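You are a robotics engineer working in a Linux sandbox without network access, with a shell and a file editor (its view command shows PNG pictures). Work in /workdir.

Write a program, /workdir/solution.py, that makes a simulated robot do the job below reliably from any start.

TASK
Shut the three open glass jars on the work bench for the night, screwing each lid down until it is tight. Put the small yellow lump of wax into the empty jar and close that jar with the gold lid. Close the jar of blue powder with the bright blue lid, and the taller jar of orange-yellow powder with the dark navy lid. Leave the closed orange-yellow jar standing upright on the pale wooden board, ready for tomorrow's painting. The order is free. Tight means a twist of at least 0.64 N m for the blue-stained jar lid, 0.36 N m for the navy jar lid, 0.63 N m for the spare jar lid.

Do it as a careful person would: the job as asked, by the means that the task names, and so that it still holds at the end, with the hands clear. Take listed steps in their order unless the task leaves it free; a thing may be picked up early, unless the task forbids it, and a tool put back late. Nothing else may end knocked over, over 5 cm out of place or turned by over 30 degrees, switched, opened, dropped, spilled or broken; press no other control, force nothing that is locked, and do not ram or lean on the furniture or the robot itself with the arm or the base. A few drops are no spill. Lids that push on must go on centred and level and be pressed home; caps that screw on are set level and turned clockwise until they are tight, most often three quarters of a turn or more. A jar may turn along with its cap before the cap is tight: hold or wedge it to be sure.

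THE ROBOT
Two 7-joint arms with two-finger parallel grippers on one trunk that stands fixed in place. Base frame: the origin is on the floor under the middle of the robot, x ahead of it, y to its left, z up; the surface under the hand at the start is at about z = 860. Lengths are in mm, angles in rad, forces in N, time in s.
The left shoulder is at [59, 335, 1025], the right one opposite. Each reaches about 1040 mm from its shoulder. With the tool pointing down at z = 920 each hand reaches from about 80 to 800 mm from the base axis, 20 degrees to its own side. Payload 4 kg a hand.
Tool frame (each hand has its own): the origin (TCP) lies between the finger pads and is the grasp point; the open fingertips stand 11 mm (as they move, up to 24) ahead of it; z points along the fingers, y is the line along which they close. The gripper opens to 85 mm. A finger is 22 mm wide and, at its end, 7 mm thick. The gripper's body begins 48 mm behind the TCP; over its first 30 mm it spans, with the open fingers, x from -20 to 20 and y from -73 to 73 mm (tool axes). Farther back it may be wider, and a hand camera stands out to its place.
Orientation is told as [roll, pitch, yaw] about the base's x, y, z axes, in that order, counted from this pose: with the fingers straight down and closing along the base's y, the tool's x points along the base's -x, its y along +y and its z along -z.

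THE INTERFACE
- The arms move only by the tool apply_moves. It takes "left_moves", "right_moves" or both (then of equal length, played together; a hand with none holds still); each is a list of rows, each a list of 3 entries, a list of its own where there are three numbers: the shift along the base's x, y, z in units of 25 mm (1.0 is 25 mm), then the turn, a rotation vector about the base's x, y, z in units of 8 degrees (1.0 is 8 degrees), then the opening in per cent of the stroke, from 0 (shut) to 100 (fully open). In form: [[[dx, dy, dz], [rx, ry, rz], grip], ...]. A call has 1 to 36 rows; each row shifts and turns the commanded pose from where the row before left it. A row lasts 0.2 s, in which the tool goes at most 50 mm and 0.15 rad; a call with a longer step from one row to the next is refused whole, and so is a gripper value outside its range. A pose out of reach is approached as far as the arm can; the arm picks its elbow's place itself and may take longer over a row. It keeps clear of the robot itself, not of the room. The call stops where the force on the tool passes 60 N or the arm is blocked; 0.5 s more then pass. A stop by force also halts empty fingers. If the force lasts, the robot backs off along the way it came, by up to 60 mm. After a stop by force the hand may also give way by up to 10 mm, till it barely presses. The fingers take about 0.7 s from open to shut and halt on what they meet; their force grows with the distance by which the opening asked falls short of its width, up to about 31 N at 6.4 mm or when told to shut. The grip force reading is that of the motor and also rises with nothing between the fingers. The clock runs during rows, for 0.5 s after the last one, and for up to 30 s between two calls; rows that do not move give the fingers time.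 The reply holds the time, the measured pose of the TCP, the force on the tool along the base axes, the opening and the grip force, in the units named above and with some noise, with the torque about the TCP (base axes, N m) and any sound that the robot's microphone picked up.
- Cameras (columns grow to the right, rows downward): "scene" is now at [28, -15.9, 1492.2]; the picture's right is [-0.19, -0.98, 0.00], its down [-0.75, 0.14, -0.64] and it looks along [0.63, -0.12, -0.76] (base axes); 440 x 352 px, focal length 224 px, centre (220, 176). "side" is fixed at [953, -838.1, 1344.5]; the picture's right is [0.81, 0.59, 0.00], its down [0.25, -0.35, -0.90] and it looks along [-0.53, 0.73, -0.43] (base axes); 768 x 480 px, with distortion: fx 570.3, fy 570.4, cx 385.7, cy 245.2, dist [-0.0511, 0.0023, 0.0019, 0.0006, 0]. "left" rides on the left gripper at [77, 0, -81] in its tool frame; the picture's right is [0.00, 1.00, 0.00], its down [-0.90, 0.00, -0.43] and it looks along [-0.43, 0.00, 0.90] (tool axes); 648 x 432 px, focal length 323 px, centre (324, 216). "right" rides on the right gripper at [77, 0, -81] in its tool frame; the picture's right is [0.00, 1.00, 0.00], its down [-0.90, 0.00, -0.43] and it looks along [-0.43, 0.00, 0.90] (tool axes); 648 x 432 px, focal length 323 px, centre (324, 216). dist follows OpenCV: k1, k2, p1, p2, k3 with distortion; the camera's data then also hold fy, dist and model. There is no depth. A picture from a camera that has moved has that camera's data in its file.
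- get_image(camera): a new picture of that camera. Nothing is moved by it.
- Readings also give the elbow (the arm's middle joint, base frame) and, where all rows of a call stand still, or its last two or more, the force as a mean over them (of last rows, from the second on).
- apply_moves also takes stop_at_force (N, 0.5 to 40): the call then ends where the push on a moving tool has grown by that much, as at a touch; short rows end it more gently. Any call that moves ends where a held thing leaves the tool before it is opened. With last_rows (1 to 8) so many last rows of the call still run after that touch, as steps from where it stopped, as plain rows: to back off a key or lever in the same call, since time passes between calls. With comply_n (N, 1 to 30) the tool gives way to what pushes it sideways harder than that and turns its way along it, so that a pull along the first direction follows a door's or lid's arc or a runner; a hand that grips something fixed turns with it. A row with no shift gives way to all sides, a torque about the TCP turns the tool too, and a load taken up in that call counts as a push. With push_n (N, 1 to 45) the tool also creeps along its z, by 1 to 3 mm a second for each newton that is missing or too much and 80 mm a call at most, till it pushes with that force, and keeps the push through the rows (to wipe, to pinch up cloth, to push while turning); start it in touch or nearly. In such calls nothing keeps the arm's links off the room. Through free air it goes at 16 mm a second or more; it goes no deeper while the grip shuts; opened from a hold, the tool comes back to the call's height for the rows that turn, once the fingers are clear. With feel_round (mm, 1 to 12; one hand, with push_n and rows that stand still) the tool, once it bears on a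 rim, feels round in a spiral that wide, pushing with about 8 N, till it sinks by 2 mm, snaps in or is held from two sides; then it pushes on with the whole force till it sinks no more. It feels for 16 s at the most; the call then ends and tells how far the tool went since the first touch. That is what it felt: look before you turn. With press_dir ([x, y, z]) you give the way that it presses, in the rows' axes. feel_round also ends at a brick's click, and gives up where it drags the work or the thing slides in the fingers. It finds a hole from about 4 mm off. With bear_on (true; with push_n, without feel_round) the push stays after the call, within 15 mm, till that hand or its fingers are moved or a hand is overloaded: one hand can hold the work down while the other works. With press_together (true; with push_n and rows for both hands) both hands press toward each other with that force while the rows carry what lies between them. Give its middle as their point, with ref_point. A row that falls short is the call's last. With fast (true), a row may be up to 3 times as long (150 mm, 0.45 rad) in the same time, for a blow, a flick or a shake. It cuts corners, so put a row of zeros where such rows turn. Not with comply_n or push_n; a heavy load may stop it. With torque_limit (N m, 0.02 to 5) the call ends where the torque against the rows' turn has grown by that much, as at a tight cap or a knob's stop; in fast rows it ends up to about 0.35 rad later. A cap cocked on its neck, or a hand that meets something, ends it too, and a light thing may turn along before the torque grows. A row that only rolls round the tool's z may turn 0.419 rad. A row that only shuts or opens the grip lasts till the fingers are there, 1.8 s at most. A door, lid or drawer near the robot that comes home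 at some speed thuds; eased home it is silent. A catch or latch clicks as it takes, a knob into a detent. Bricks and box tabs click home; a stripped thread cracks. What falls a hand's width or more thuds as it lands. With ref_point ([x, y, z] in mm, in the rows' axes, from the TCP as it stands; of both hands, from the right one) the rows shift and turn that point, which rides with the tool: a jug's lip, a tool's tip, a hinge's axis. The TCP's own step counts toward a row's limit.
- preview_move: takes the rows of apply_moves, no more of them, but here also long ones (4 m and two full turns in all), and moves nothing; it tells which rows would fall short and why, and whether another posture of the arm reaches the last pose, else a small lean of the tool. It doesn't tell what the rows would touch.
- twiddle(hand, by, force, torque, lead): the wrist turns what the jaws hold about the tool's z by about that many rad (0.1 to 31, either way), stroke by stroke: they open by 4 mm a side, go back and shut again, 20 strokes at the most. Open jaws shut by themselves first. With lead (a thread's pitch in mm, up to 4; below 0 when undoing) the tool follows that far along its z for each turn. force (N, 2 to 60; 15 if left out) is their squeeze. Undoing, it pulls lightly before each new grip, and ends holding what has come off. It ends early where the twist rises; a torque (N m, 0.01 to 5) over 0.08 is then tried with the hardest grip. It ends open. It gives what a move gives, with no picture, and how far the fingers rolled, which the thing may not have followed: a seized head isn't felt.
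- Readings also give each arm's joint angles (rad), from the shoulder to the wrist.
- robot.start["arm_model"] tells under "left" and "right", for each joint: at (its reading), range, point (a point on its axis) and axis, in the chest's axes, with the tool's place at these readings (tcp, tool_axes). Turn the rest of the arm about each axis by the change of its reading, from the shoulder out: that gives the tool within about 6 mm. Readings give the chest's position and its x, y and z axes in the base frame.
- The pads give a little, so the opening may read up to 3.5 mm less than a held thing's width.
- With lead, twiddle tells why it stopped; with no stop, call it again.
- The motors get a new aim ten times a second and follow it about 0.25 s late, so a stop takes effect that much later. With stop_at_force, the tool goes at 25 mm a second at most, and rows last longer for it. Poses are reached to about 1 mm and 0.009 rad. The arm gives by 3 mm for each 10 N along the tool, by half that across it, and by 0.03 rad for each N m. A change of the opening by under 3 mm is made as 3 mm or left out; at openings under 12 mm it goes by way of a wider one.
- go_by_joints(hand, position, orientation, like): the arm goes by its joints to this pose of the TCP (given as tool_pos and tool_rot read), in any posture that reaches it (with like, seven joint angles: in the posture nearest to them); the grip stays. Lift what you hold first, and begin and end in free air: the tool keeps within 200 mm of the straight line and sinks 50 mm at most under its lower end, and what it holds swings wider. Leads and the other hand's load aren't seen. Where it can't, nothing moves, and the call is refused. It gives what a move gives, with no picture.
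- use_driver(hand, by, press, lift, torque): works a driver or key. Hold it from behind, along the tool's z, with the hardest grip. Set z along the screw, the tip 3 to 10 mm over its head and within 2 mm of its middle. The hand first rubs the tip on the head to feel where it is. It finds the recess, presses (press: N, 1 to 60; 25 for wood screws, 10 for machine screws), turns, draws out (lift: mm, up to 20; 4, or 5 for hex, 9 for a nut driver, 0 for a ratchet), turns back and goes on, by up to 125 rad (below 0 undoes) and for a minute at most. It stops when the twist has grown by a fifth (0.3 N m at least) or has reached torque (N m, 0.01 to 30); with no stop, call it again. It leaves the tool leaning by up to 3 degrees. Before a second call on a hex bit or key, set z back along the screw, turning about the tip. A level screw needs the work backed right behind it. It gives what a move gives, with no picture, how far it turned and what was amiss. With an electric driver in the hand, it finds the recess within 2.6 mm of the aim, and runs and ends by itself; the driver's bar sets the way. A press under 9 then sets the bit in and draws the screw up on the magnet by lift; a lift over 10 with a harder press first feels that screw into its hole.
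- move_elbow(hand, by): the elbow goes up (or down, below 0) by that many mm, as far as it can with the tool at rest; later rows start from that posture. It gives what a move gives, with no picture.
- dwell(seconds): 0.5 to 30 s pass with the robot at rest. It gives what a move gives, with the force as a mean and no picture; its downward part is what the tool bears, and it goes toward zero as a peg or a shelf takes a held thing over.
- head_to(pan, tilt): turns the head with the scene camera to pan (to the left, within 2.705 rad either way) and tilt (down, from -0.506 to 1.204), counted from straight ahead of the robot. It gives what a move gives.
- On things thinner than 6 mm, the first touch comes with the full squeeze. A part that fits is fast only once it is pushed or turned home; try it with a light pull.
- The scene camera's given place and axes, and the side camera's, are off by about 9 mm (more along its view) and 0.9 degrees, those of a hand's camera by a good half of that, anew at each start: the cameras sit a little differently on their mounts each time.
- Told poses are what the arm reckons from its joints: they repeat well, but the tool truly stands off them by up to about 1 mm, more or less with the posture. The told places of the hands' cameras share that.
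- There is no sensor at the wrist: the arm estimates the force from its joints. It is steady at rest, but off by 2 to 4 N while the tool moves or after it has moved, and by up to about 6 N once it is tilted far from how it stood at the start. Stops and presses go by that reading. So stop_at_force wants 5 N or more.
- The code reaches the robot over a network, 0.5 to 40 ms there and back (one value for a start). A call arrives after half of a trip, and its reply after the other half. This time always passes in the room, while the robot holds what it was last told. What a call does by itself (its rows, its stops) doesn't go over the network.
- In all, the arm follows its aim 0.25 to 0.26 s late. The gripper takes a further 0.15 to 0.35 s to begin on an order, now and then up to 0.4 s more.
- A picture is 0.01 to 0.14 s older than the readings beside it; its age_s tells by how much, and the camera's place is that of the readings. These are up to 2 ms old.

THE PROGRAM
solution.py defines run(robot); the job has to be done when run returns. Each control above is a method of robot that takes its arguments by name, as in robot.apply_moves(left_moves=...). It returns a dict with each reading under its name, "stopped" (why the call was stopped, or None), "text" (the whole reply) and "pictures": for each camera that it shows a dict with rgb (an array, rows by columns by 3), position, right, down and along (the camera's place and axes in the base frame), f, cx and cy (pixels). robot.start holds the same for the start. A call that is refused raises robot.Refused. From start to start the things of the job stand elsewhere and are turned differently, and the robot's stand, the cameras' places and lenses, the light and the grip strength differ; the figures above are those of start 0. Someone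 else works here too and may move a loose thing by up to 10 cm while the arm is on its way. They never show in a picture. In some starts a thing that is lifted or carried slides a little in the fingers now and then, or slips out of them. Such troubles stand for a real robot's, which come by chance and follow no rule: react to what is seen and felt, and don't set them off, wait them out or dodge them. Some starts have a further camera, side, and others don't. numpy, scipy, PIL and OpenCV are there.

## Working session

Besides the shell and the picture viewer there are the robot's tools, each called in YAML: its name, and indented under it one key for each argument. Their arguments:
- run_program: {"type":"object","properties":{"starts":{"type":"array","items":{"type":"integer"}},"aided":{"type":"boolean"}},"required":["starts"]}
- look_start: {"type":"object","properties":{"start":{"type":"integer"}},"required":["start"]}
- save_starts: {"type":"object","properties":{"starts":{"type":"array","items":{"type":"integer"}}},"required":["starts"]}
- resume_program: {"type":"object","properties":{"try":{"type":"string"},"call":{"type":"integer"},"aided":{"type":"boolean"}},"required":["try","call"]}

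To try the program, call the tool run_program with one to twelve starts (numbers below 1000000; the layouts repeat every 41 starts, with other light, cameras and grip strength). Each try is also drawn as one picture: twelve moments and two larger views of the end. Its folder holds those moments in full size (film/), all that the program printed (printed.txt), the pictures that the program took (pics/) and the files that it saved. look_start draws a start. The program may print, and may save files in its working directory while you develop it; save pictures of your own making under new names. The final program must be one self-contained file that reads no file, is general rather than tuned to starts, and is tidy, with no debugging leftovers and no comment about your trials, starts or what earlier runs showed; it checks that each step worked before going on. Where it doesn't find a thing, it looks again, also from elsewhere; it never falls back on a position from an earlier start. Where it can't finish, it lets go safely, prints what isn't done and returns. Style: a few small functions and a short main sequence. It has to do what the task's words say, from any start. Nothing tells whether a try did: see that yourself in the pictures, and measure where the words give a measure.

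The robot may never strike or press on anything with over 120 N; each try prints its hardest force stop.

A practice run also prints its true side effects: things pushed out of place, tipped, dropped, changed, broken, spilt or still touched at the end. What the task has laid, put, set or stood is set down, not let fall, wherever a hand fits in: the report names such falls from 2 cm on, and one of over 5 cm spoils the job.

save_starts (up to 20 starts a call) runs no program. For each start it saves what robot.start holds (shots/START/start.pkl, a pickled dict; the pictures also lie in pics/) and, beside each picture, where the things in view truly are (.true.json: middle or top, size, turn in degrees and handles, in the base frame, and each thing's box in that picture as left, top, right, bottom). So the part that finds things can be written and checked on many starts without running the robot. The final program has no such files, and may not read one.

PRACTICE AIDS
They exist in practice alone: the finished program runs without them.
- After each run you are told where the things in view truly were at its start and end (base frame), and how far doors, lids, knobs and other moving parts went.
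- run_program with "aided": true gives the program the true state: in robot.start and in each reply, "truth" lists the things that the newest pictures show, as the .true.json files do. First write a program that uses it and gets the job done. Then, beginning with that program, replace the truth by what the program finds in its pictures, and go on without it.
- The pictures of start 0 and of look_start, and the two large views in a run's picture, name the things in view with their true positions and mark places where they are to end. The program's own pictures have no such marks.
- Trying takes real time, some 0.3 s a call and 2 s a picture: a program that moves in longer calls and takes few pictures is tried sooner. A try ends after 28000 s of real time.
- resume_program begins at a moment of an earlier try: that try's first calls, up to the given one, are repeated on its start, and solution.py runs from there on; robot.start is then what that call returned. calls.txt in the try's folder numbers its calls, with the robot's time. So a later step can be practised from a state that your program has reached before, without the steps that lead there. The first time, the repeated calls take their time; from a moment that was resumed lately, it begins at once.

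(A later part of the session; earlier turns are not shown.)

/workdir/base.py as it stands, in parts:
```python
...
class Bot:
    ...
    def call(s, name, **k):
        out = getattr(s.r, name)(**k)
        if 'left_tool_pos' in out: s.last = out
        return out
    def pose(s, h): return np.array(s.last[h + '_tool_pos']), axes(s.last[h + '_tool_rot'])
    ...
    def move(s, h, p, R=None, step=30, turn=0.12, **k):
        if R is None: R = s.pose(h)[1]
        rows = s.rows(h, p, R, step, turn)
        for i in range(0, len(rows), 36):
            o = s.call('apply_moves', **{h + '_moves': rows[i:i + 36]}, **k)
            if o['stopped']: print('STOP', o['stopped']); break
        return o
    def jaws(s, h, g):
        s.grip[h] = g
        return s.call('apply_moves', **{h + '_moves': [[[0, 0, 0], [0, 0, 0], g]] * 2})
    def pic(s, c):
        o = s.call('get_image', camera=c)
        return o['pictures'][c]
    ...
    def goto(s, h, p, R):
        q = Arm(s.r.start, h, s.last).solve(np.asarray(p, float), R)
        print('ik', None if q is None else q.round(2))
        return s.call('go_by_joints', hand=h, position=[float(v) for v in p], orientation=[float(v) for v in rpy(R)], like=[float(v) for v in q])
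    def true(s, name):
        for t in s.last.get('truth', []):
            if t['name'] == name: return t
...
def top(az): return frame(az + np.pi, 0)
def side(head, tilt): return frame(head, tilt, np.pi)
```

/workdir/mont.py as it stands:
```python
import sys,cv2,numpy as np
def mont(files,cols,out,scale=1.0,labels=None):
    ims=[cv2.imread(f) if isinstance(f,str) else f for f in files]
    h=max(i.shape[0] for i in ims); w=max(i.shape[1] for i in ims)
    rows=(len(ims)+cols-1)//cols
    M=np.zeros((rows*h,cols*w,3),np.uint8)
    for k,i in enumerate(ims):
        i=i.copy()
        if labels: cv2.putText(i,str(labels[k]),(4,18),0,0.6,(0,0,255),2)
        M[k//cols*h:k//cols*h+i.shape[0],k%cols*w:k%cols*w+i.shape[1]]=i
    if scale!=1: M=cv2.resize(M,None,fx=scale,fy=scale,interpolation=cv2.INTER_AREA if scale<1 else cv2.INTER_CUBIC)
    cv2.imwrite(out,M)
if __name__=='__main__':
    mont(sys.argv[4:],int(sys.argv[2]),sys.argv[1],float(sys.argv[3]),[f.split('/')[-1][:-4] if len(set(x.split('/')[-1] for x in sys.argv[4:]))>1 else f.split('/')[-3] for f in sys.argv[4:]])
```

resume_program:
  try: "010_start0"
  call: 6
  aided: true

```text
start 0: the program ran to its end; ended at 44 s after 24 calls; force stops 0; side effects: spare jar is still touched; picture: runs/011_start0/film.png
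truly, at the start (base frame, mm): wax lump middle [580.0, -327.0, 865.0], turned 104.0 degrees; spare jar middle [407.0, 74.0, 903.0], turned 94.0 degrees; blue pigment jar middle [758.0, 269.0, 903.0], turned -118.0 degrees; ochre pigment jar middle [679.0, 103.0, 918.0], turned 159.0 degrees; birch painting panel middle [442.0, -428.0, 869.0], turned 162.0 degrees; spare jar lid middle [430.0, 250.0, 865.0], turned -90.0 degrees; blue-stained jar lid middle [530.0, 300.0, 865.0], turned -90.0 degrees; navy jar lid middle [490.0, 0.0, 865.0], turned -90.0 degrees; white tissue middle [647.0, -124.0, 861.0], its own corners [[618.0, -50.0, 861.0], [577.0, -162.0, 860.0], [675.0, -198.0, 860.0], [716.0, -86.0, 862.0]], 100% lying open; lilac tissue middle [649.0, -103.0, 860.0], its own corners [[627.0, -26.0, 860.0], [576.0, -135.0, 860.0], [671.0, -179.0, 860.0], [722.0, -71.0, 860.0]], 100% lying open; pigment spoon middle [650.0, 375.0, 867.0], turned 5.0 degrees; pencil middle [671.0, -42.0, 863.0], turned 157.0 degrees
truly, at the end (base frame, mm): wax lump middle [398.0, 77.0, 965.0], turned -170.0 degrees; spare jar middle [407.0, 74.0, 998.0], turned 94.0 degrees; blue pigment jar middle [758.0, 269.0, 903.0], turned -118.0 degrees; ochre pigment jar middle [679.0, 103.0, 918.0], turned 159.0 degrees; birch painting panel middle [442.0, -428.0, 869.0], turned 162.0 degrees; spare jar lid middle [430.0, 250.0, 865.0], turned -90.0 degrees; navy jar lid middle [490.0, 0.0, 865.0], turned -90.0 degrees; blue-stained jar lid middle [530.0, 300.0, 865.0], turned -90.0 degrees; pigment spoon middle [650.0, 375.0, 867.0], turned 5.0 degrees; pencil middle [671.0, -42.0, 863.0], turned 157.0 degrees; lilac tissue middle [649.0, -103.0, 860.0], its own corners [[627.0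, -26.0, 860.0], [576.0, -135.0, 860.0], [671.0, -179.0, 860.0], [722.0, -71.0, 860.0]], 100% lying open; white tissue middle [647.0, -124.0, 861.0], its own corners [[618.0, -50.0, 861.0], [577.0, -162.0, 860.0], [675.0, -198.0, 860.0], [716.0, -86.0, 862.0]], 100% lying open; granite grinding slab middle [665.0, 535.0, 870.0], turned -87.0 degrees; typed paper slip middle [780.0, 109.0, 860.0], its own corners [[784.0, 126.0, 860.0], [771.0, 95.0, 860.0], [776.0, 93.0, 860.0], [789.0, 124.0, 860.0]], 100% lying open; weighing dish middle [450.0, 690.0, 875.0], turned -90.0 degrees
down [579.3, -327.4, 891.6] [0.4, 1.4, 0.9] 26.9 0.0 ([580.0, -327.0, 865.0], 0, 104.0) ([407.0, 74.0, 903.0], 0)  []
STOP stopped in row 9 (right hand): the force on the tool changed by as much as was asked; the commanded pose now lies on the row's line, as far along as the tool got
touch [580.4, -327.4, 884.2] [0.3, 0.2, 1.4] 26.9 0.1 ([580.0, -327.0, 865.0], 0, 104.0) ([407.0, 74.0, 903.0], 0) stopped in row 9 (right hand): []
lift [580.4, -327.3, 885.5] [-0.3, 0.1, 0.5] 26.9 0.0 ([580.0, -327.0, 865.0], 0, 104.0) ([407.0, 74.0, 903.0], 0)  []
22 [580.5, -327.0, 885.3] [-0.5, 0.1, -0.6] 18.8 0.0 ([580.0, -327.0, 865.0], 0, 104.0) ([407.0, 74.0, 903.0], 0)  []
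16 [580.7, -327.0, 885.4] [-0.5, 0.0, 1.7] 16.0 18.0 ([581.0, -327.0, 865.0], 1, 104.0) ([407.0, 74.0, 903.0], 0)  []
shut [580.6, -327.0, 885.4] [-0.8, 0.1, -0.3] 16.0 30.9 ([581.0, -327.0, 865.0], 1, 104.0) ([407.0, 74.0, 903.0], 0)  []
up [579.6, -327.7, 1029.9] [0.6, 1.7, 0.0] 16.0 30.3 ([580.0, -328.0, 1009.0], 1, 104.0) ([407.0, 74.0, 903.0], 0)  []
over [407.4, 75.2, 1029.0] [0.4, -1.0, -0.1] 16.0 30.6 ([408.0, 76.0, 1009.0], 1, -170.0) ([407.0, 74.0, 903.0], 0)  []
over [406.7, 72.9, 981.0] [1.0, 0.2, -0.1] 16.0 31.3 ([407.0, 73.0, 960.0], 1, -170.0) ([407.0, 74.0, 903.0], 0)  []
STOP stopped in row 18 (right hand): the force on the tool changed by as much as was asked; the commanded pose now lies on the row's line, as far along as the tool got
in [406.7, 73.4, 931.7] [0.0, -1.2, 2.7] 16.0 31.2 ([407.0, 74.0, 911.0], 1, -170.0) ([407.0, 74.0, 903.0], 0) stopped in row 18 (right hand) []
in [406.5, 73.9, 934.2] [0.2, 0.5, 0.5] 16.0 30.8 ([407.0, 74.0, 914.0], 1, -170.0) ([407.0, 74.0, 903.0], 0)  []
open [406.9, 73.8, 933.6] [0.3, 0.2, 1.3] 17.6 0.0 ([399.0, 77.0, 870.0], 0, -170.0) ([407.0, 74.0, 903.0], 0)  []
out [406.5, 73.7, 1029.1] [0.0, 1.4, -2.6] 17.6 0.0 ([398.0, 77.0, 965.0], 1, -170.0) ([407.0, 74.0, 998.0], 1)  []
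```

```bash
cd /workdir; cat > dev.py <<'E'
import json,glob,cv2,numpy as np,pickle,re
from mont import mont
def load(f):
    p=json.load(open(f[:-4]+'.json')); p={k:(np.array(v) if isinstance(v,list) else v) for k,v in p.items()}
    p['rgb']=cv2.imread(f)[...,::-1].copy(); p['name']=f; return p
def pics(run,cam): return [load(f) for f in sorted(glob.glob(f'{run}/pics/*_{cam}.png'))]
def truth(s):
    T={}
    for f in glob.glob(f'shots/{s%41}/pics/*.true.json'):
        for t in json.load(open(f))['things']: T[t['name']]=t
    return T
E
cat > cal.py <<'E'
from dev import *
from scipy.optimize import least_squares
from scipy.spatial.transform import Rotation as Rot
import time,itertools
BENCH=860.
class View:
    def __init__(s,p,m=np.zeros(6)):
        s.rgb=p['rgb']; s.K=np.array([[p['f'],0,p['cx']-.5],[0,p['f'],p['cy']-.5],[0,0,1]])
        R=np.array([p['right'],p['down'],p['along']]).T
        s.c=p['position']+R@m[:3]; s.R=R@Rot.from_rotvec(m[3:]).as_matrix()
    def project(s,X):
        u=(X-s.c)@s.R@s.K.T; return u[...,:2]/u[...,2:]
    def rays(s,u):
        d=np.c_[u,np.ones(len(u))]@np.linalg.inv(s.K).T@s.R.T; return d/np.linalg.norm(d,axis=1)[:,None]
    def on(s,u,z):
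        d=s.rays(u); return s.c+d*((z-s.c[2])/d[:,2])[:,None]
    def H(s,o,cell,z):
        return s.K@s.R.T@np.array([[cell,0,o[0]-s.c[0]],[0,cell,o[1]-s.c[1]],[0,0,z-s.c[2]]])
    def flat(s,img,o,cell,shape,z,border=0):
        return cv2.warpPerspective(img,s.H(o,cell,z),shape,flags=cv2.INTER_LINEAR|cv2.WARP_INVERSE_MAP,borderValue=border)
def hand_mask():
    m=np.ones((432,648),np.uint8)
    cv2.fillPoly(m,[np.array([[0,345],[90,335],[160,250],[225,250],[225,400],[423,400],[423,250],[488,250],[558,335],[648,345],[648,432],[0,432]])],0)
    return m
def calibrate(P,verbose=False):
    o,cell,shape=(150,-750),1.25,(760,1160)
    V=[View(p) for p in P]; F=[]
    for v in V:
        g=cv2.cvtColor(v.rgb,cv2.COLOR_RGB2GRAY).astype('f4')
        g=np.log(g+20); g=cv2.GaussianBlur(g,(0,0),.8)-cv2.GaussianBlur(g,(0,0),4)
        ok=cv2.erode(v.flat(hand_mask(),o,cell,shape,BENCH),np.ones((25,25)))
        F.append((v.flat(g,o,cell,shape,BENCH),ok))
    M=[];w,r=14,22
    for i,j in itertools.combinations(range(len(V)),2):
        ok=cv2.erode(F[i][1]&F[j][1],np.ones((9,9))); b=w+r+1; ok[:b]=ok[-b:]=0; ok[:,:b]=ok[:,-b:]=0
        pts=cv2.goodFeaturesToTrack(np.tanh(F[i][0]*20),150,.02,14,mask=ok,blockSize=7)
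        if pts is None: continue
        A,B=[],[]
        for x,y in pts[:,0].astype(int):
            s=cv2.matchTemplate(F[j][0][y-w-r:y+w+r+1,x-w-r:x+w+r+1],F[i][0][y-w:y+w+1,x-w:x+w+1],cv2.TM_CCOEFF_NORMED)
            _,m,_,(a,c)=cv2.minMaxLoc(s)
            if m<.7 or not(0<a<2*r and 0<c<2*r): continue
            sub=lambda t:(t[0]-t[2])/(2*(t[0]-2*t[1]+t[2]))
            A.append((x,y)); B.append((x+a-r+sub(s[c,a-1:a+2]),y+c-r+sub(s[c-1:c+2,a])))
        if len(A)>=3:
            px=lambda v,G:v.project(np.c_[np.array(G)*cell+o,np.full(len(G),BENCH)])
            M.append((i,j,px(V[i],A),px(V[j],B)))
    def res(x):
        V=[View(p,x[:6]*[1,1,1,.002,.002,.002]) for p in P]
        return np.concatenate([(V[i].on(a,BENCH+x[6])-V[j].on(b,BENCH+x[6]))[:,:2].ravel() for i,j,a,b in M]+[x[:6]/20,x[6:]*ZW])
    x=np.zeros(7)
    for sc in (4,1.5,.6): x=least_squares(res,x,loss='cauchy',f_scale=sc).x
    e=res(x)
    if verbose: print([len(m[2]) for m in M],len(e)//2,'inl',np.mean(abs(e)<1).round(2),'med',np.median(abs(e)).round(2),x.round(1))
    return x[:6]*[1,1,1,.002,.002,.002]
ZW=.05
if __name__=='__main__':
  for s in (4,5,7,21):
    T=truth(s)
    for h in ('left','right'):
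        P=pics(f'runs/008_start{s}',h); t=time.time(); m=calibrate(P,True)
        E=[]
        for p in P:
            v=View(p,m)
            for n in ('spare jar lid','blue-stained jar lid','navy jar lid'):
                c=np.array(T[n]['centre']); u=v.project(c)
                if not(40<u[0]<608 and 40<u[1]<240): continue
                im=v.flat(p['rgb'],c[:2]-50,.5,(200,200),865).astype('f4'); 
                d=np.linalg.norm(im-im[90:110,90:110].mean((0,1)),axis=2); mk=(im.min(2)<.6*np.median(im.min(2)[:10])).astype('u1')
                _,l,st,ce=cv2.connectedComponentsWithStats(mk); E.append(ce[l[100,100]]*.5-50)
        print('   ',round(time.time()-t,1),np.round(E,1).tolist())
E
python3 cal.py
```

```text
[115, 40, 7, 40, 86, 78, 7, 49, 81, 70, 51, 10, 18, 56, 21, 42] 774 inl 0.57 med 0.74 [ 3.3  3.2 -4.4 -0.8 -3.  -0.   1.1]
    0.6 [[-0.9, 0.2], [-1.0, -0.3], [-1.1, 0.8], [-1.0, 0.2], [-1.1, -0.5], [-1.1, 0.8], [-0.6, -0.1], [-0.9, 0.5]]
[111, 32, 13, 23, 83, 92, 74, 8, 12, 92, 123, 81, 54, 24, 26, 63, 13, 19, 62] 1008 inl 0.77 med 0.27 [ 0.9 -1.8 -2.8  1.9  2.1  2.7 -0.9]
    0.5 [[-2.1, -0.1], [-1.9, -0.6], [-1.5, 0.3]]
[132, 43, 11, 12, 57, 112, 37, 40, 104, 48, 34, 34, 3, 32, 11, 10, 31] 754 inl 0.4 med 1.38 [ 0.8 -0.8 11.4  2.1 -3.9  1.   2.9]
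    0.7 [[0.1, 1.8], [0.3, 0.8], [-0.5, 1.7], [0.1, 0.7], [-0.5, 2.5], [-0.2, 1.0], [0.0, 1.7], [-0.3, 0.7], [-1.0, 2.9]]
[84, 44, 11, 5, 55, 44, 68, 63, 91, 81, 48, 31, 22, 62, 17, 8, 45] 782 inl 0.45 med 1.28 [ 2.1 -1.9 -7.1  4.5  4.3 -3.9  0.1]
    0.6 [[0.2, -0.3], [0.5, -1.4], [0.5, -0.2]]
[72, 29, 13, 8, 29, 50, 87, 7, 58, 75, 57, 56, 21, 9, 68, 10, 36] 688 inl 0.46 med 1.17 [-0.3 -0.2  3.1 -3.9 -0.6  2.1  1.4]
    0.7 [[-0.8, 0.6], [-1.7, 1.1], [-2.2, -0.7], [-2.7, 2.3], [-2.0, -0.2], [-1.8, 1.8]]
[48, 15, 22, 59, 41, 35, 11, 52, 82, 61, 48, 34, 3, 56, 27, 27, 45] 669 inl 0.54 med 0.82 [ 4.8 -1.   3.8 -1.8  7.3  0.6 -1. ]
    0.6 [[0.4, -1.4], [0.3, -1.6], [0.2, -0.7], [0.2, -1.4], [0.8, -0.1]]
[123, 41, 6, 63, 46, 86, 5, 64, 101, 63, 42, 12, 24, 51, 3, 33] 766 inl 0.47 med 1.09 [-1.9 -4.3  5.8 -5.4  0.8 -0.3  2.3]
    0.6 [[0.4, -0.0], [0.4, -0.1], [-0.2, -0.5], [-0.2, -1.2], [-0.8, 0.7], [-0.3, -1.5], [-0.3, -0.1]]
[78, 20, 16, 43, 76, 50, 30, 54, 83, 58, 46, 12, 10, 63, 29, 51] 722 inl 0.61 med 0.54 [ 3.7 -3.7 -7.1 -2.8 -1.7  0.1 -0.7]
    0.6 [[-1.1, 0.1], [-1.3, -0.3], [-0.5, 0.7]]
```

```bash
cd /workdir; python3 - <<'E'
t=open('cal.py').read()
t=t.replace("""        ok=cv2.erode(v.flat(hand_mask(),o,cell,shape,BENCH),np.ones((25,25)))""","""        ok=cv2.erode(v.flat(hand_mask()&bench(v.rgb),o,cell,shape,BENCH),np.ones((25,25)))""")
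t=t.replace("def calibrate","""def norm(rgb):
    im=cv2.GaussianBlur(rgb.astype('f4'),(0,0),.8); px=im[::4,::4].reshape(-1,3)
    lo=px.min(1); px=px[lo>.75*np.percentile(lo,90)]
    return im/np.median(px,0).astype('f4')
def bench(rgb):
    n=cv2.medianBlur(norm(rgb),5)
    m=(n.min(2)>.65)&(np.ptp(n,axis=2)<.13)
    return m.astype('u1')
def calibrate""")
t=t.replace("np.tanh(F[i][0]*20),150,.02,14","np.tanh(F[i][0]*20),150,.01,14").replace("m<.7","m<.6")
open('cal.py','w').write(t)
E
python3 cal.py
```

```text
[88, 25, 10, 14, 47, 82, 30, 14, 76, 90, 40, 41, 9, 11, 38, 20, 51] 689 inl 0.73 med 0.33 [ 3.1  4.6 -5.2  0.6 -2.9 -0.3  0.6]
    0.9 [[-0.7, 0.3], [-0.7, -0.1], [-0.7, 0.3], [-0.9, 0.4], [-0.7, -0.2], [-0.7, 0.2], [-0.5, 0.1], [-0.7, 0.6]]
[149, 67, 17, 43, 141, 149, 100, 9, 20, 144, 139, 100, 66, 45, 31, 49, 12, 37, 96] 1417 inl 0.89 med 0.22 [ 0.9 -1.9 -2.9  1.8  2.1  2.7 -0.9]
    0.8 [[-2.0, -0.1], [-1.9, -0.6], [-1.5, 0.3]]
[86, 6, 14, 10, 85, 100, 18, 54, 54, 79, 30, 7, 3, 77, 10, 3, 35] 674 inl 0.75 med 0.33 [-1.4 -2.7 10.  -0.3 -1.7  0.8  0.3]
    0.8 [[-0.5, 1.5], [0.1, 1.1], [-0.5, 1.2], [0.1, 1.2], [-0.5, 1.6], [-0.2, 1.1], [0.0, 1.9], [0.1, 1.3], [-0.5, 1.8]]
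[30, 16, 10, 16, 30, 18, 30, 4, 5, 49, 81, 69, 37, 9, 38, 9, 39] 493 inl 0.71 med 0.52 [ 2.5 -2.6 -6.9  3.5  3.9 -4.  -0.6]
    0.8 [[0.4, -0.6], [0.3, -1.4], [0.4, -0.3]]
[61, 30, 14, 30, 32, 52, 33, 4, 37, 68, 29, 27, 9, 5, 25, 3, 30] 492 inl 0.59 med 0.54 [ 0.6  4.8  0.4  1.4 -1.6  2.4  0.9]
    0.9 [[-1.1, 0.7], [-1.4, 0.9], [-0.6, -0.5], [-1.8, -0.4], [-1.9, -0.5], [-1.2, 0.7]]
[37, 15, 30, 40, 41, 46, 13, 49, 80, 36, 22, 20, 7, 21, 19, 33] 512 inl 0.78 med 0.35 [ 5.  -0.9  3.1 -1.9  7.2  0.5 -0.9]
    0.8 [[0.3, -0.8], [0.4, -0.9], [0.3, -0.4], [0.3, -1.1], [1.0, -0.1]]
[132, 38, 5, 29, 106, 120, 49, 4, 103, 137, 62, 40, 27, 24, 19, 8, 7, 70] 983 inl 0.79 med 0.28 [-3.5 -0.4  4.  -1.2  1.9 -0.7  1.1]
    0.8 [[0.5, -0.3], [0.8, -1.3], [0.2, -0.1], [1.0, -0.5], [0.7, -1.3], [0.6, -1.3], [0.4, -0.1]]
[88, 43, 6, 27, 48, 82, 71, 4, 22, 59, 89, 56, 36, 23, 15, 28, 3, 21, 43] 767 inl 0.76 med 0.31 [ 4.2 -3.3 -7.3 -2.4 -2.1  0.2 -0.9]
    0.8 [[-1.0, 0.3], [-1.1, -0.0], [-0.5, 0.7], [-0.6, -0.1]]
```

```bash
cd /workdir; cat > hull.py <<'E'
from cal import *
import sys
def bench2(rgb):
    n=norm(rgb); l=np.log(n.mean(2)+.02)
    g=cv2.GaussianBlur(l,(0,0),1.0)
    gm=np.hypot(cv2.Sobel(g,-1,1,0),cv2.Sobel(g,-1,0,1))/8
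    m=((n.min(2)>.45)&(np.ptp(n,axis=2)<.16)&(gm<.022)).astype('u1')&hand_mask()
    m=cv2.morphologyEx(m,cv2.MORPH_OPEN,np.ones((5,5)))
    k,l,st,_=cv2.connectedComponentsWithStats(m,connectivity=4)
    big=st[:,4]>12000; big[0]=False
    m=big[l].astype('u1')
    k,l,st,_=cv2.connectedComponentsWithStats(1-m)
    return (m|(st[:,4]<60)[l]).astype('u1')
out=[];ms=[]
for s in (4,5,7,21):
    V=[]
    for h in ('left','right'):
        P=pics(f'runs/008_start{s}',h); m=calibrate(P); V+=[View(p,m) for p in P]
    B=[bench2(v.rgb) for v in V]
    if s==4: ms=[(v.rgb[...,::-1]*(.4+.6*b[...,None])).astype('u1') for v,b in zip(V,B)]
    o,cell,shape=(150,-750),3,(330,480)
    occ=np.ones(shape[::-1],bool); Ht=np.zeros(shape[::-1])
    for z in range(0,200,8):
        free=sum(v.flat(b,o,cell,shape,BENCH+z).astype(int) for v,b in zip(V,B))
        occ&=free<1; Ht[occ]=z+8
    im=cv2.applyColorMap((Ht*1.25).astype('u1'),cv2.COLORMAP_TURBO)
    out.append(cv2.resize(im.transpose(1,0,2)[::-1,::-1],None,fx=2,fy=2,interpolation=0))
mont(out,2,'v/a.png'); mont(ms[1:4]+ms[8:11],3,'v/b.png',.8)
E
python3 hull.py
```

```text
(no output)
```

View /workdir/v/a.png

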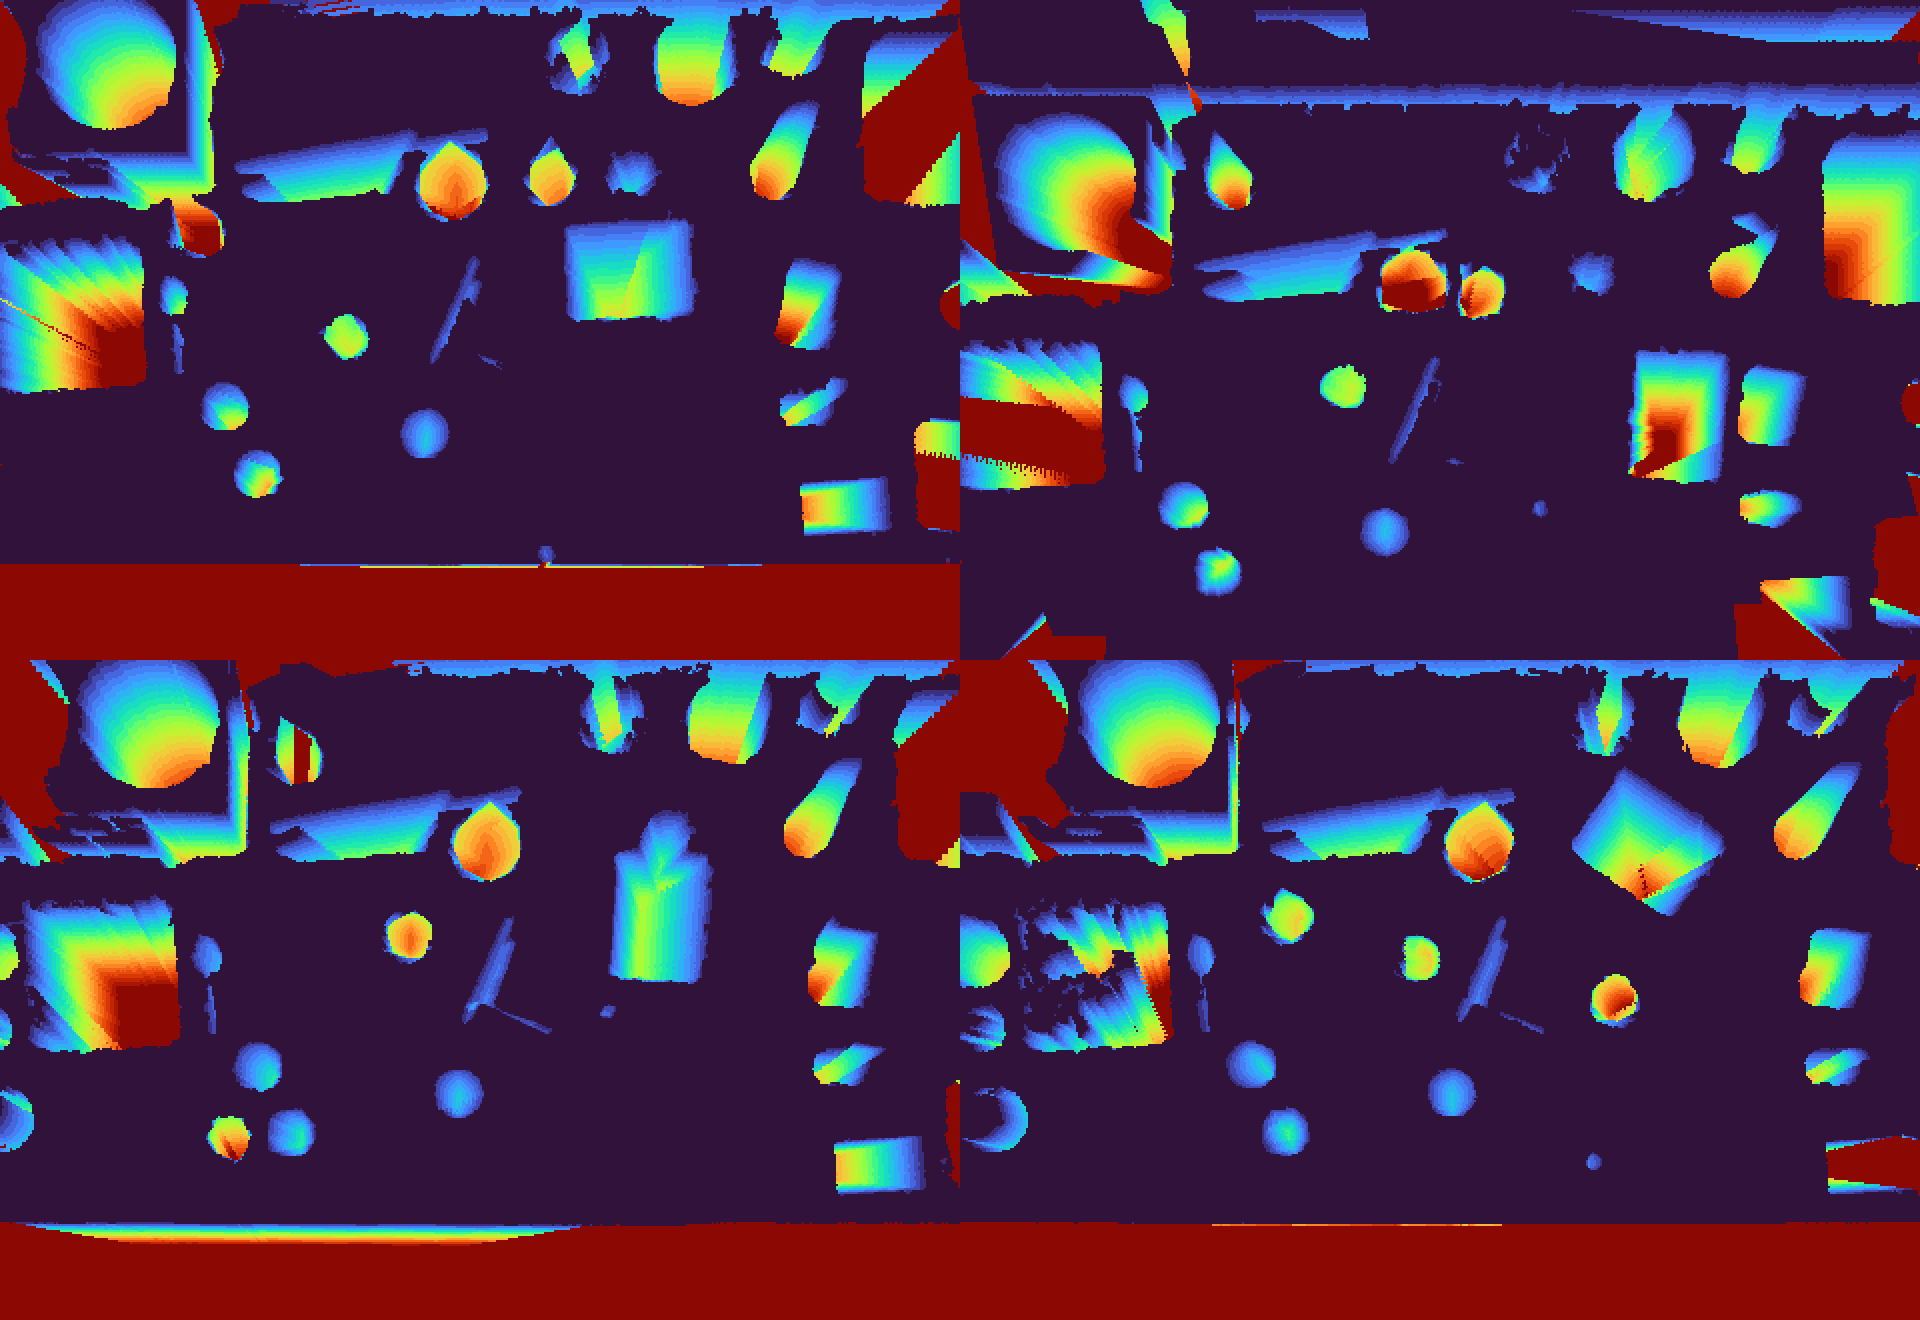

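View /workdir/v/b.png

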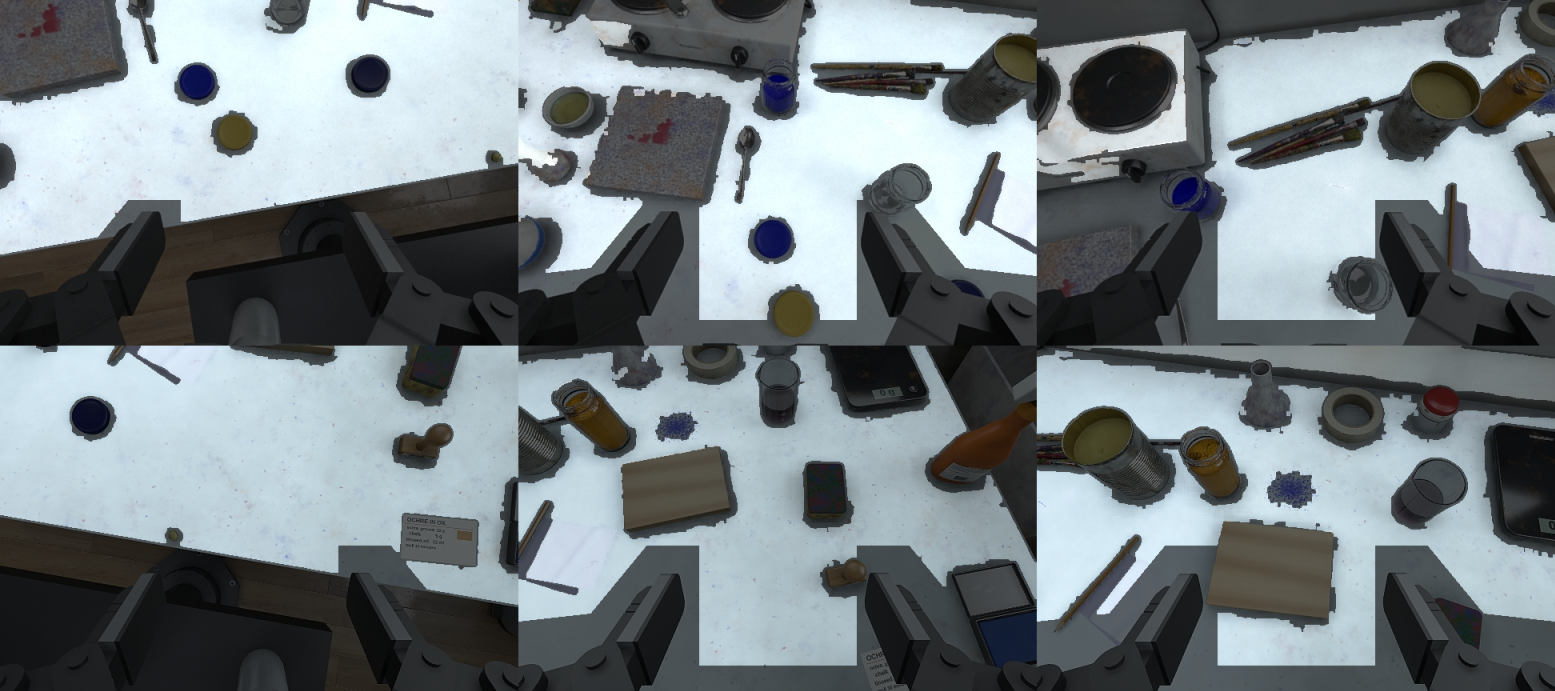

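```bash
cd /workdir; cat > e3.py <<'E'
def run(robot):
    b = Bot(robot); rad = np.radians
    b.call('dwell', seconds=0.5)
    b.grip = {'left': 0, 'right': 0}
    J = np.array([407, 74, 860.]); Z = np.array([0, 0, 1.]); H = rad(75)
    def st(tag):
        l = b.last; t = b.true('spare jar lid'); j = b.true('spare jar')
        print(tag, l['left_tool_pos'][2], l['left_tool_rot'][2], 'Fz', l['left_wrist_force'][2], 'T', l['left_torque'][2], l['right_torque'][2], l['left_finger_gap'], l['left_grip_force'], t and j and (t['centre'][2], (j['yaw'] - t['yaw'] - 183) % 360, j['yaw']), (l['stopped'] or '')[:60], [x[:150] for x in l['text'].split('\n') if not x.startswith(('left', 'right', 'chest', 'head', 'time', 'stopped'))])
    def regrip(z, a):
        b.jaws('left', 85); b.call('dwell', seconds=1); st('open')
        b.move('left', [407, 74, z], top(H + a), turn=.14); b.move('left', [407, 74, z], top(H + a))
        b.jaws('left', 0); b.call('dwell', seconds=1); st('shut')
    regrip(961, .85)
    b.call('apply_moves', left_moves=[[[0,0,0],[0,0,-np.degrees(.1)/8],0]]*17, push_n=6, torque_limit=.35); st('run')
    for lim in (.6, .8, 1.0, 1.3):
        regrip(952, .5)
        b.call('apply_moves', left_moves=[[[0,0,0],[0,0,-np.degrees(.03)/8],0]]*30, torque_limit=lim); st(f' lim{lim}')
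        b.call('dwell', seconds=1); st(' dwell')
    regrip(952, .3)
    b.call('twiddle', hand='left', by=.5, force=60, torque=2); st('twiddle')
    b.call('dwell', seconds=1); st(' dwell')
E
cat base.py e3.py > solution.py
```

```text
(no output)
```

resume_program:
  try: "004_start0"
  call: 32
  aided: true

```text
start 0: the program ran to its end; ended at 133 s after 48 calls; force stops 0; side effects: spare jar is still touched; picture: runs/012_start0/film.png
truly, at the start (base frame, mm): wax lump middle [580.0, -327.0, 865.0], turned 104.0 degrees; spare jar middle [407.0, 74.0, 903.0], turned 94.0 degrees; blue pigment jar middle [758.0, 269.0, 903.0], turned -118.0 degrees; ochre pigment jar middle [679.0, 103.0, 918.0], turned 159.0 degrees; birch painting panel middle [442.0, -428.0, 869.0], turned 162.0 degrees; spare jar lid middle [430.0, 250.0, 865.0], turned -90.0 degrees; blue-stained jar lid middle [530.0, 300.0, 865.0], turned -90.0 degrees; navy jar lid middle [490.0, 0.0, 865.0], turned -90.0 degrees; white tissue middle [647.0, -124.0, 861.0], its own corners [[618.0, -50.0, 861.0], [577.0, -162.0, 860.0], [675.0, -198.0, 860.0], [716.0, -86.0, 862.0]], 100% lying open; lilac tissue middle [649.0, -103.0, 860.0], its own corners [[627.0, -26.0, 860.0], [576.0, -135.0, 860.0], [671.0, -179.0, 860.0], [722.0, -71.0, 860.0]], 100% lying open; pigment spoon middle [650.0, 375.0, 867.0], turned 5.0 degrees; pencil middle [671.0, -42.0, 863.0], turned 157.0 degrees
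truly, at the end (base frame, mm): wax lump middle [580.0, -327.0, 865.0], turned 104.0 degrees; spare jar middle [406.0, 68.0, 905.0], turned 78.0 degrees; blue pigment jar middle [758.0, 269.0, 903.0], turned -118.0 degrees; ochre pigment jar middle [679.0, 103.0, 918.0], turned 159.0 degrees; birch painting panel middle [442.0, -428.0, 869.0], turned 162.0 degrees; spare jar lid middle [405.0, 65.0, 945.0], turned 165.0 degrees; navy jar lid middle [490.0, 0.0, 865.0], turned -90.0 degrees; blue-stained jar lid middle [530.0, 300.0, 865.0], turned -90.0 degrees; pencil middle [671.0, -42.0, 863.0], turned 157.0 degrees; lilac tissue middle [649.0, -103.0, 860.0], its own corners [[627.0, -26.0, 860.0], [576.0, -135.0, 860.0], [671.0, -179.0, 860.0], [722.0, -71.0, 860.0]], 100% lying open; white tissue middle [647.0, -124.0, 861.0], its own corners [[618.0, -50.0, 861.0], [577.0, -162.0, 860.0], [675.0, -198.0, 860.0], [716.0, -86.0, 862.0]], 100% lying open; typed paper slip middle [780.0, 109.0, 860.0], its own corners [[784.0, 126.0, 860.0], [771.0, 95.0, 860.0], [776.0, 93.0, 860.0], [789.0, 124.0, 860.0]], 100% lying open; pigment spoon middle [650.0, 375.0, 867.0], turned 5.0 degrees
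open 960.9 -1.829 Fz 0.7 T 0.06 0.53 72.8 0.0 (946.0, 0.0, 93.0)  []
shut 961.1 -0.981 Fz -0.8 T -0.03 0.52 61.6 30.4 (946.0, 0.0, 93.0)  []
run 957.6 -2.421 Fz 1.4 T -0.32 0.74 60.5 27.5 (944.0, 75.0, 93.0) stopped in row 15 (left hand): the torque grew by the amount []
open 957.6 -2.412 Fz 1.1 T -0.09 0.26 72.8 0.1 (944.0, 76.0, 93.0)  []
shut 951.8 -1.33 Fz 1.5 T 0.03 0.3 61.9 30.7 (944.0, 76.0, 93.0)  []
 lim0.6 951.5 -1.724 Fz 1.1 T -0.25 0.68 60.5 27.2 (943.0, 86.0, 92.0) stopped in row 15 (left hand): the torque grew by the amount []
 dwell 951.6 -1.723 Fz 1.3 T -0.17 0.66 60.5 27.6 (943.0, 86.0, 92.0)  []
open 951.5 -1.716 Fz 1.0 T 0.01 0.32 72.5 0.0 (943.0, 87.0, 92.0)  []
shut 951.7 -1.333 Fz 1.5 T -0.03 0.43 60.8 30.7 (943.0, 87.0, 92.0)  []
 lim0.8 951.7 -1.363 Fz 1.7 T 0.07 0.32 60.8 30.1 (943.0, 87.0, 91.0) stopped in row 3 (left hand): the torque grew by the amount  []
 dwell 951.9 -1.363 Fz 1.7 T 0.0 0.39 60.8 30.8 (943.0, 87.0, 91.0)  []
open 951.9 -1.363 Fz 1.6 T 0.14 0.17 72.5 0.0 (943.0, 87.0, 90.0)  []
shut 952.5 -1.33 Fz 1.6 T 0.14 0.16 60.5 30.7 (943.0, 87.0, 90.0)  []
 lim1.0 952.4 -1.461 Fz 1.2 T 0.08 -0.02 60.5 30.7 (943.0, 90.0, 88.0) stopped in row 6 (left hand): the torque grew by the amount  []
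 dwell 952.5 -1.461 Fz 0.5 T 0.06 0.01 60.5 30.3 (943.0, 90.0, 88.0)  []
open 952.5 -1.461 Fz 0.7 T 0.03 0.03 72.5 0.1 (943.0, 90.0, 88.0)  []
shut 952.2 -1.333 Fz 3.0 T 0.0 0.09 61.3 30.7 (943.0, 90.0, 88.0)  []
 lim1.3 954.4 -2.212 Fz 3.5 T 0.43 -0.07 59.1 29.9 (945.0, 91.0, 81.0)  []
 dwell 954.5 -2.215 Fz 3.5 T 0.34 -0.03 59.1 30.3 (945.0, 90.0, 80.0)  []
open 954.4 -2.21 Fz 0.0 T -0.03 0.15 72.8 0.0 (945.0, 91.0, 81.0)  []
shut 953.0 -1.541 Fz 3.4 T -0.01 0.33 60.8 30.6 (945.0, 91.0, 81.0)  []
twiddle 953.6 -2.039 Fz 1.5 T 0.03 0.13 74.8 0.1 (945.0, 90.0, 78.0)  ['fingers rolled: 0.506', 'strokes: 1']
 dwell 953.5 -2.039 Fz 1.2 T 0.02 0.13 74.8 0.1 (945.0, 90.0, 78.0)  []
```

```bash
cd /workdir; cat > e4.py <<'E'
def run(robot):
    b = Bot(robot); rad = np.radians
    S = [((320, 320, 1200), -10, 40), ((540, 380, 1170), -5, 50), ((660, 300, 1150), -75, 55), ((740, 150, 1140), -10, 40), ((560, 60, 1160), 45, 50), ((430, 120, 1170), -85, 45), ((320, 380, 1200), -10, 15)]
    def st(h, k):
        (x, y, z), hd, t = S[k]; s = 1 if h == 'left' else -1
        return (x, s * y - 30, z), side(rad(s * hd), rad(t))
    b.call('apply_moves', left_moves=[[[0,0,0],[0,0,23/8],100]]*7, right_moves=[[[0,0,0],[0,0,-23/8],100]]*7)
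    b.move('right', *st('right', 0), step=45, turn=.14)
    for h in ('left', 'right'):
        for k in range(len(S)):
            b.move(h, *st(h, k), step=45, turn=.14)
            e = np.linalg.norm(b.pose(h)[0] - st(h, k)[0])
            if e > 5: print(h, k, e, b.last[h + '_joint angles'])
            b.pic(h)
    b.call('apply_moves', left_moves=[[[0,0,0],[0,0,0],0]]*3, right_moves=[[[0,0,0],[0,0,0],0]]*3)
    print('grip', b.last['left_grip_force'], b.last['right_grip_force'])
E
cat base.py e4.py > solution.py
```

```text
(no output)
```

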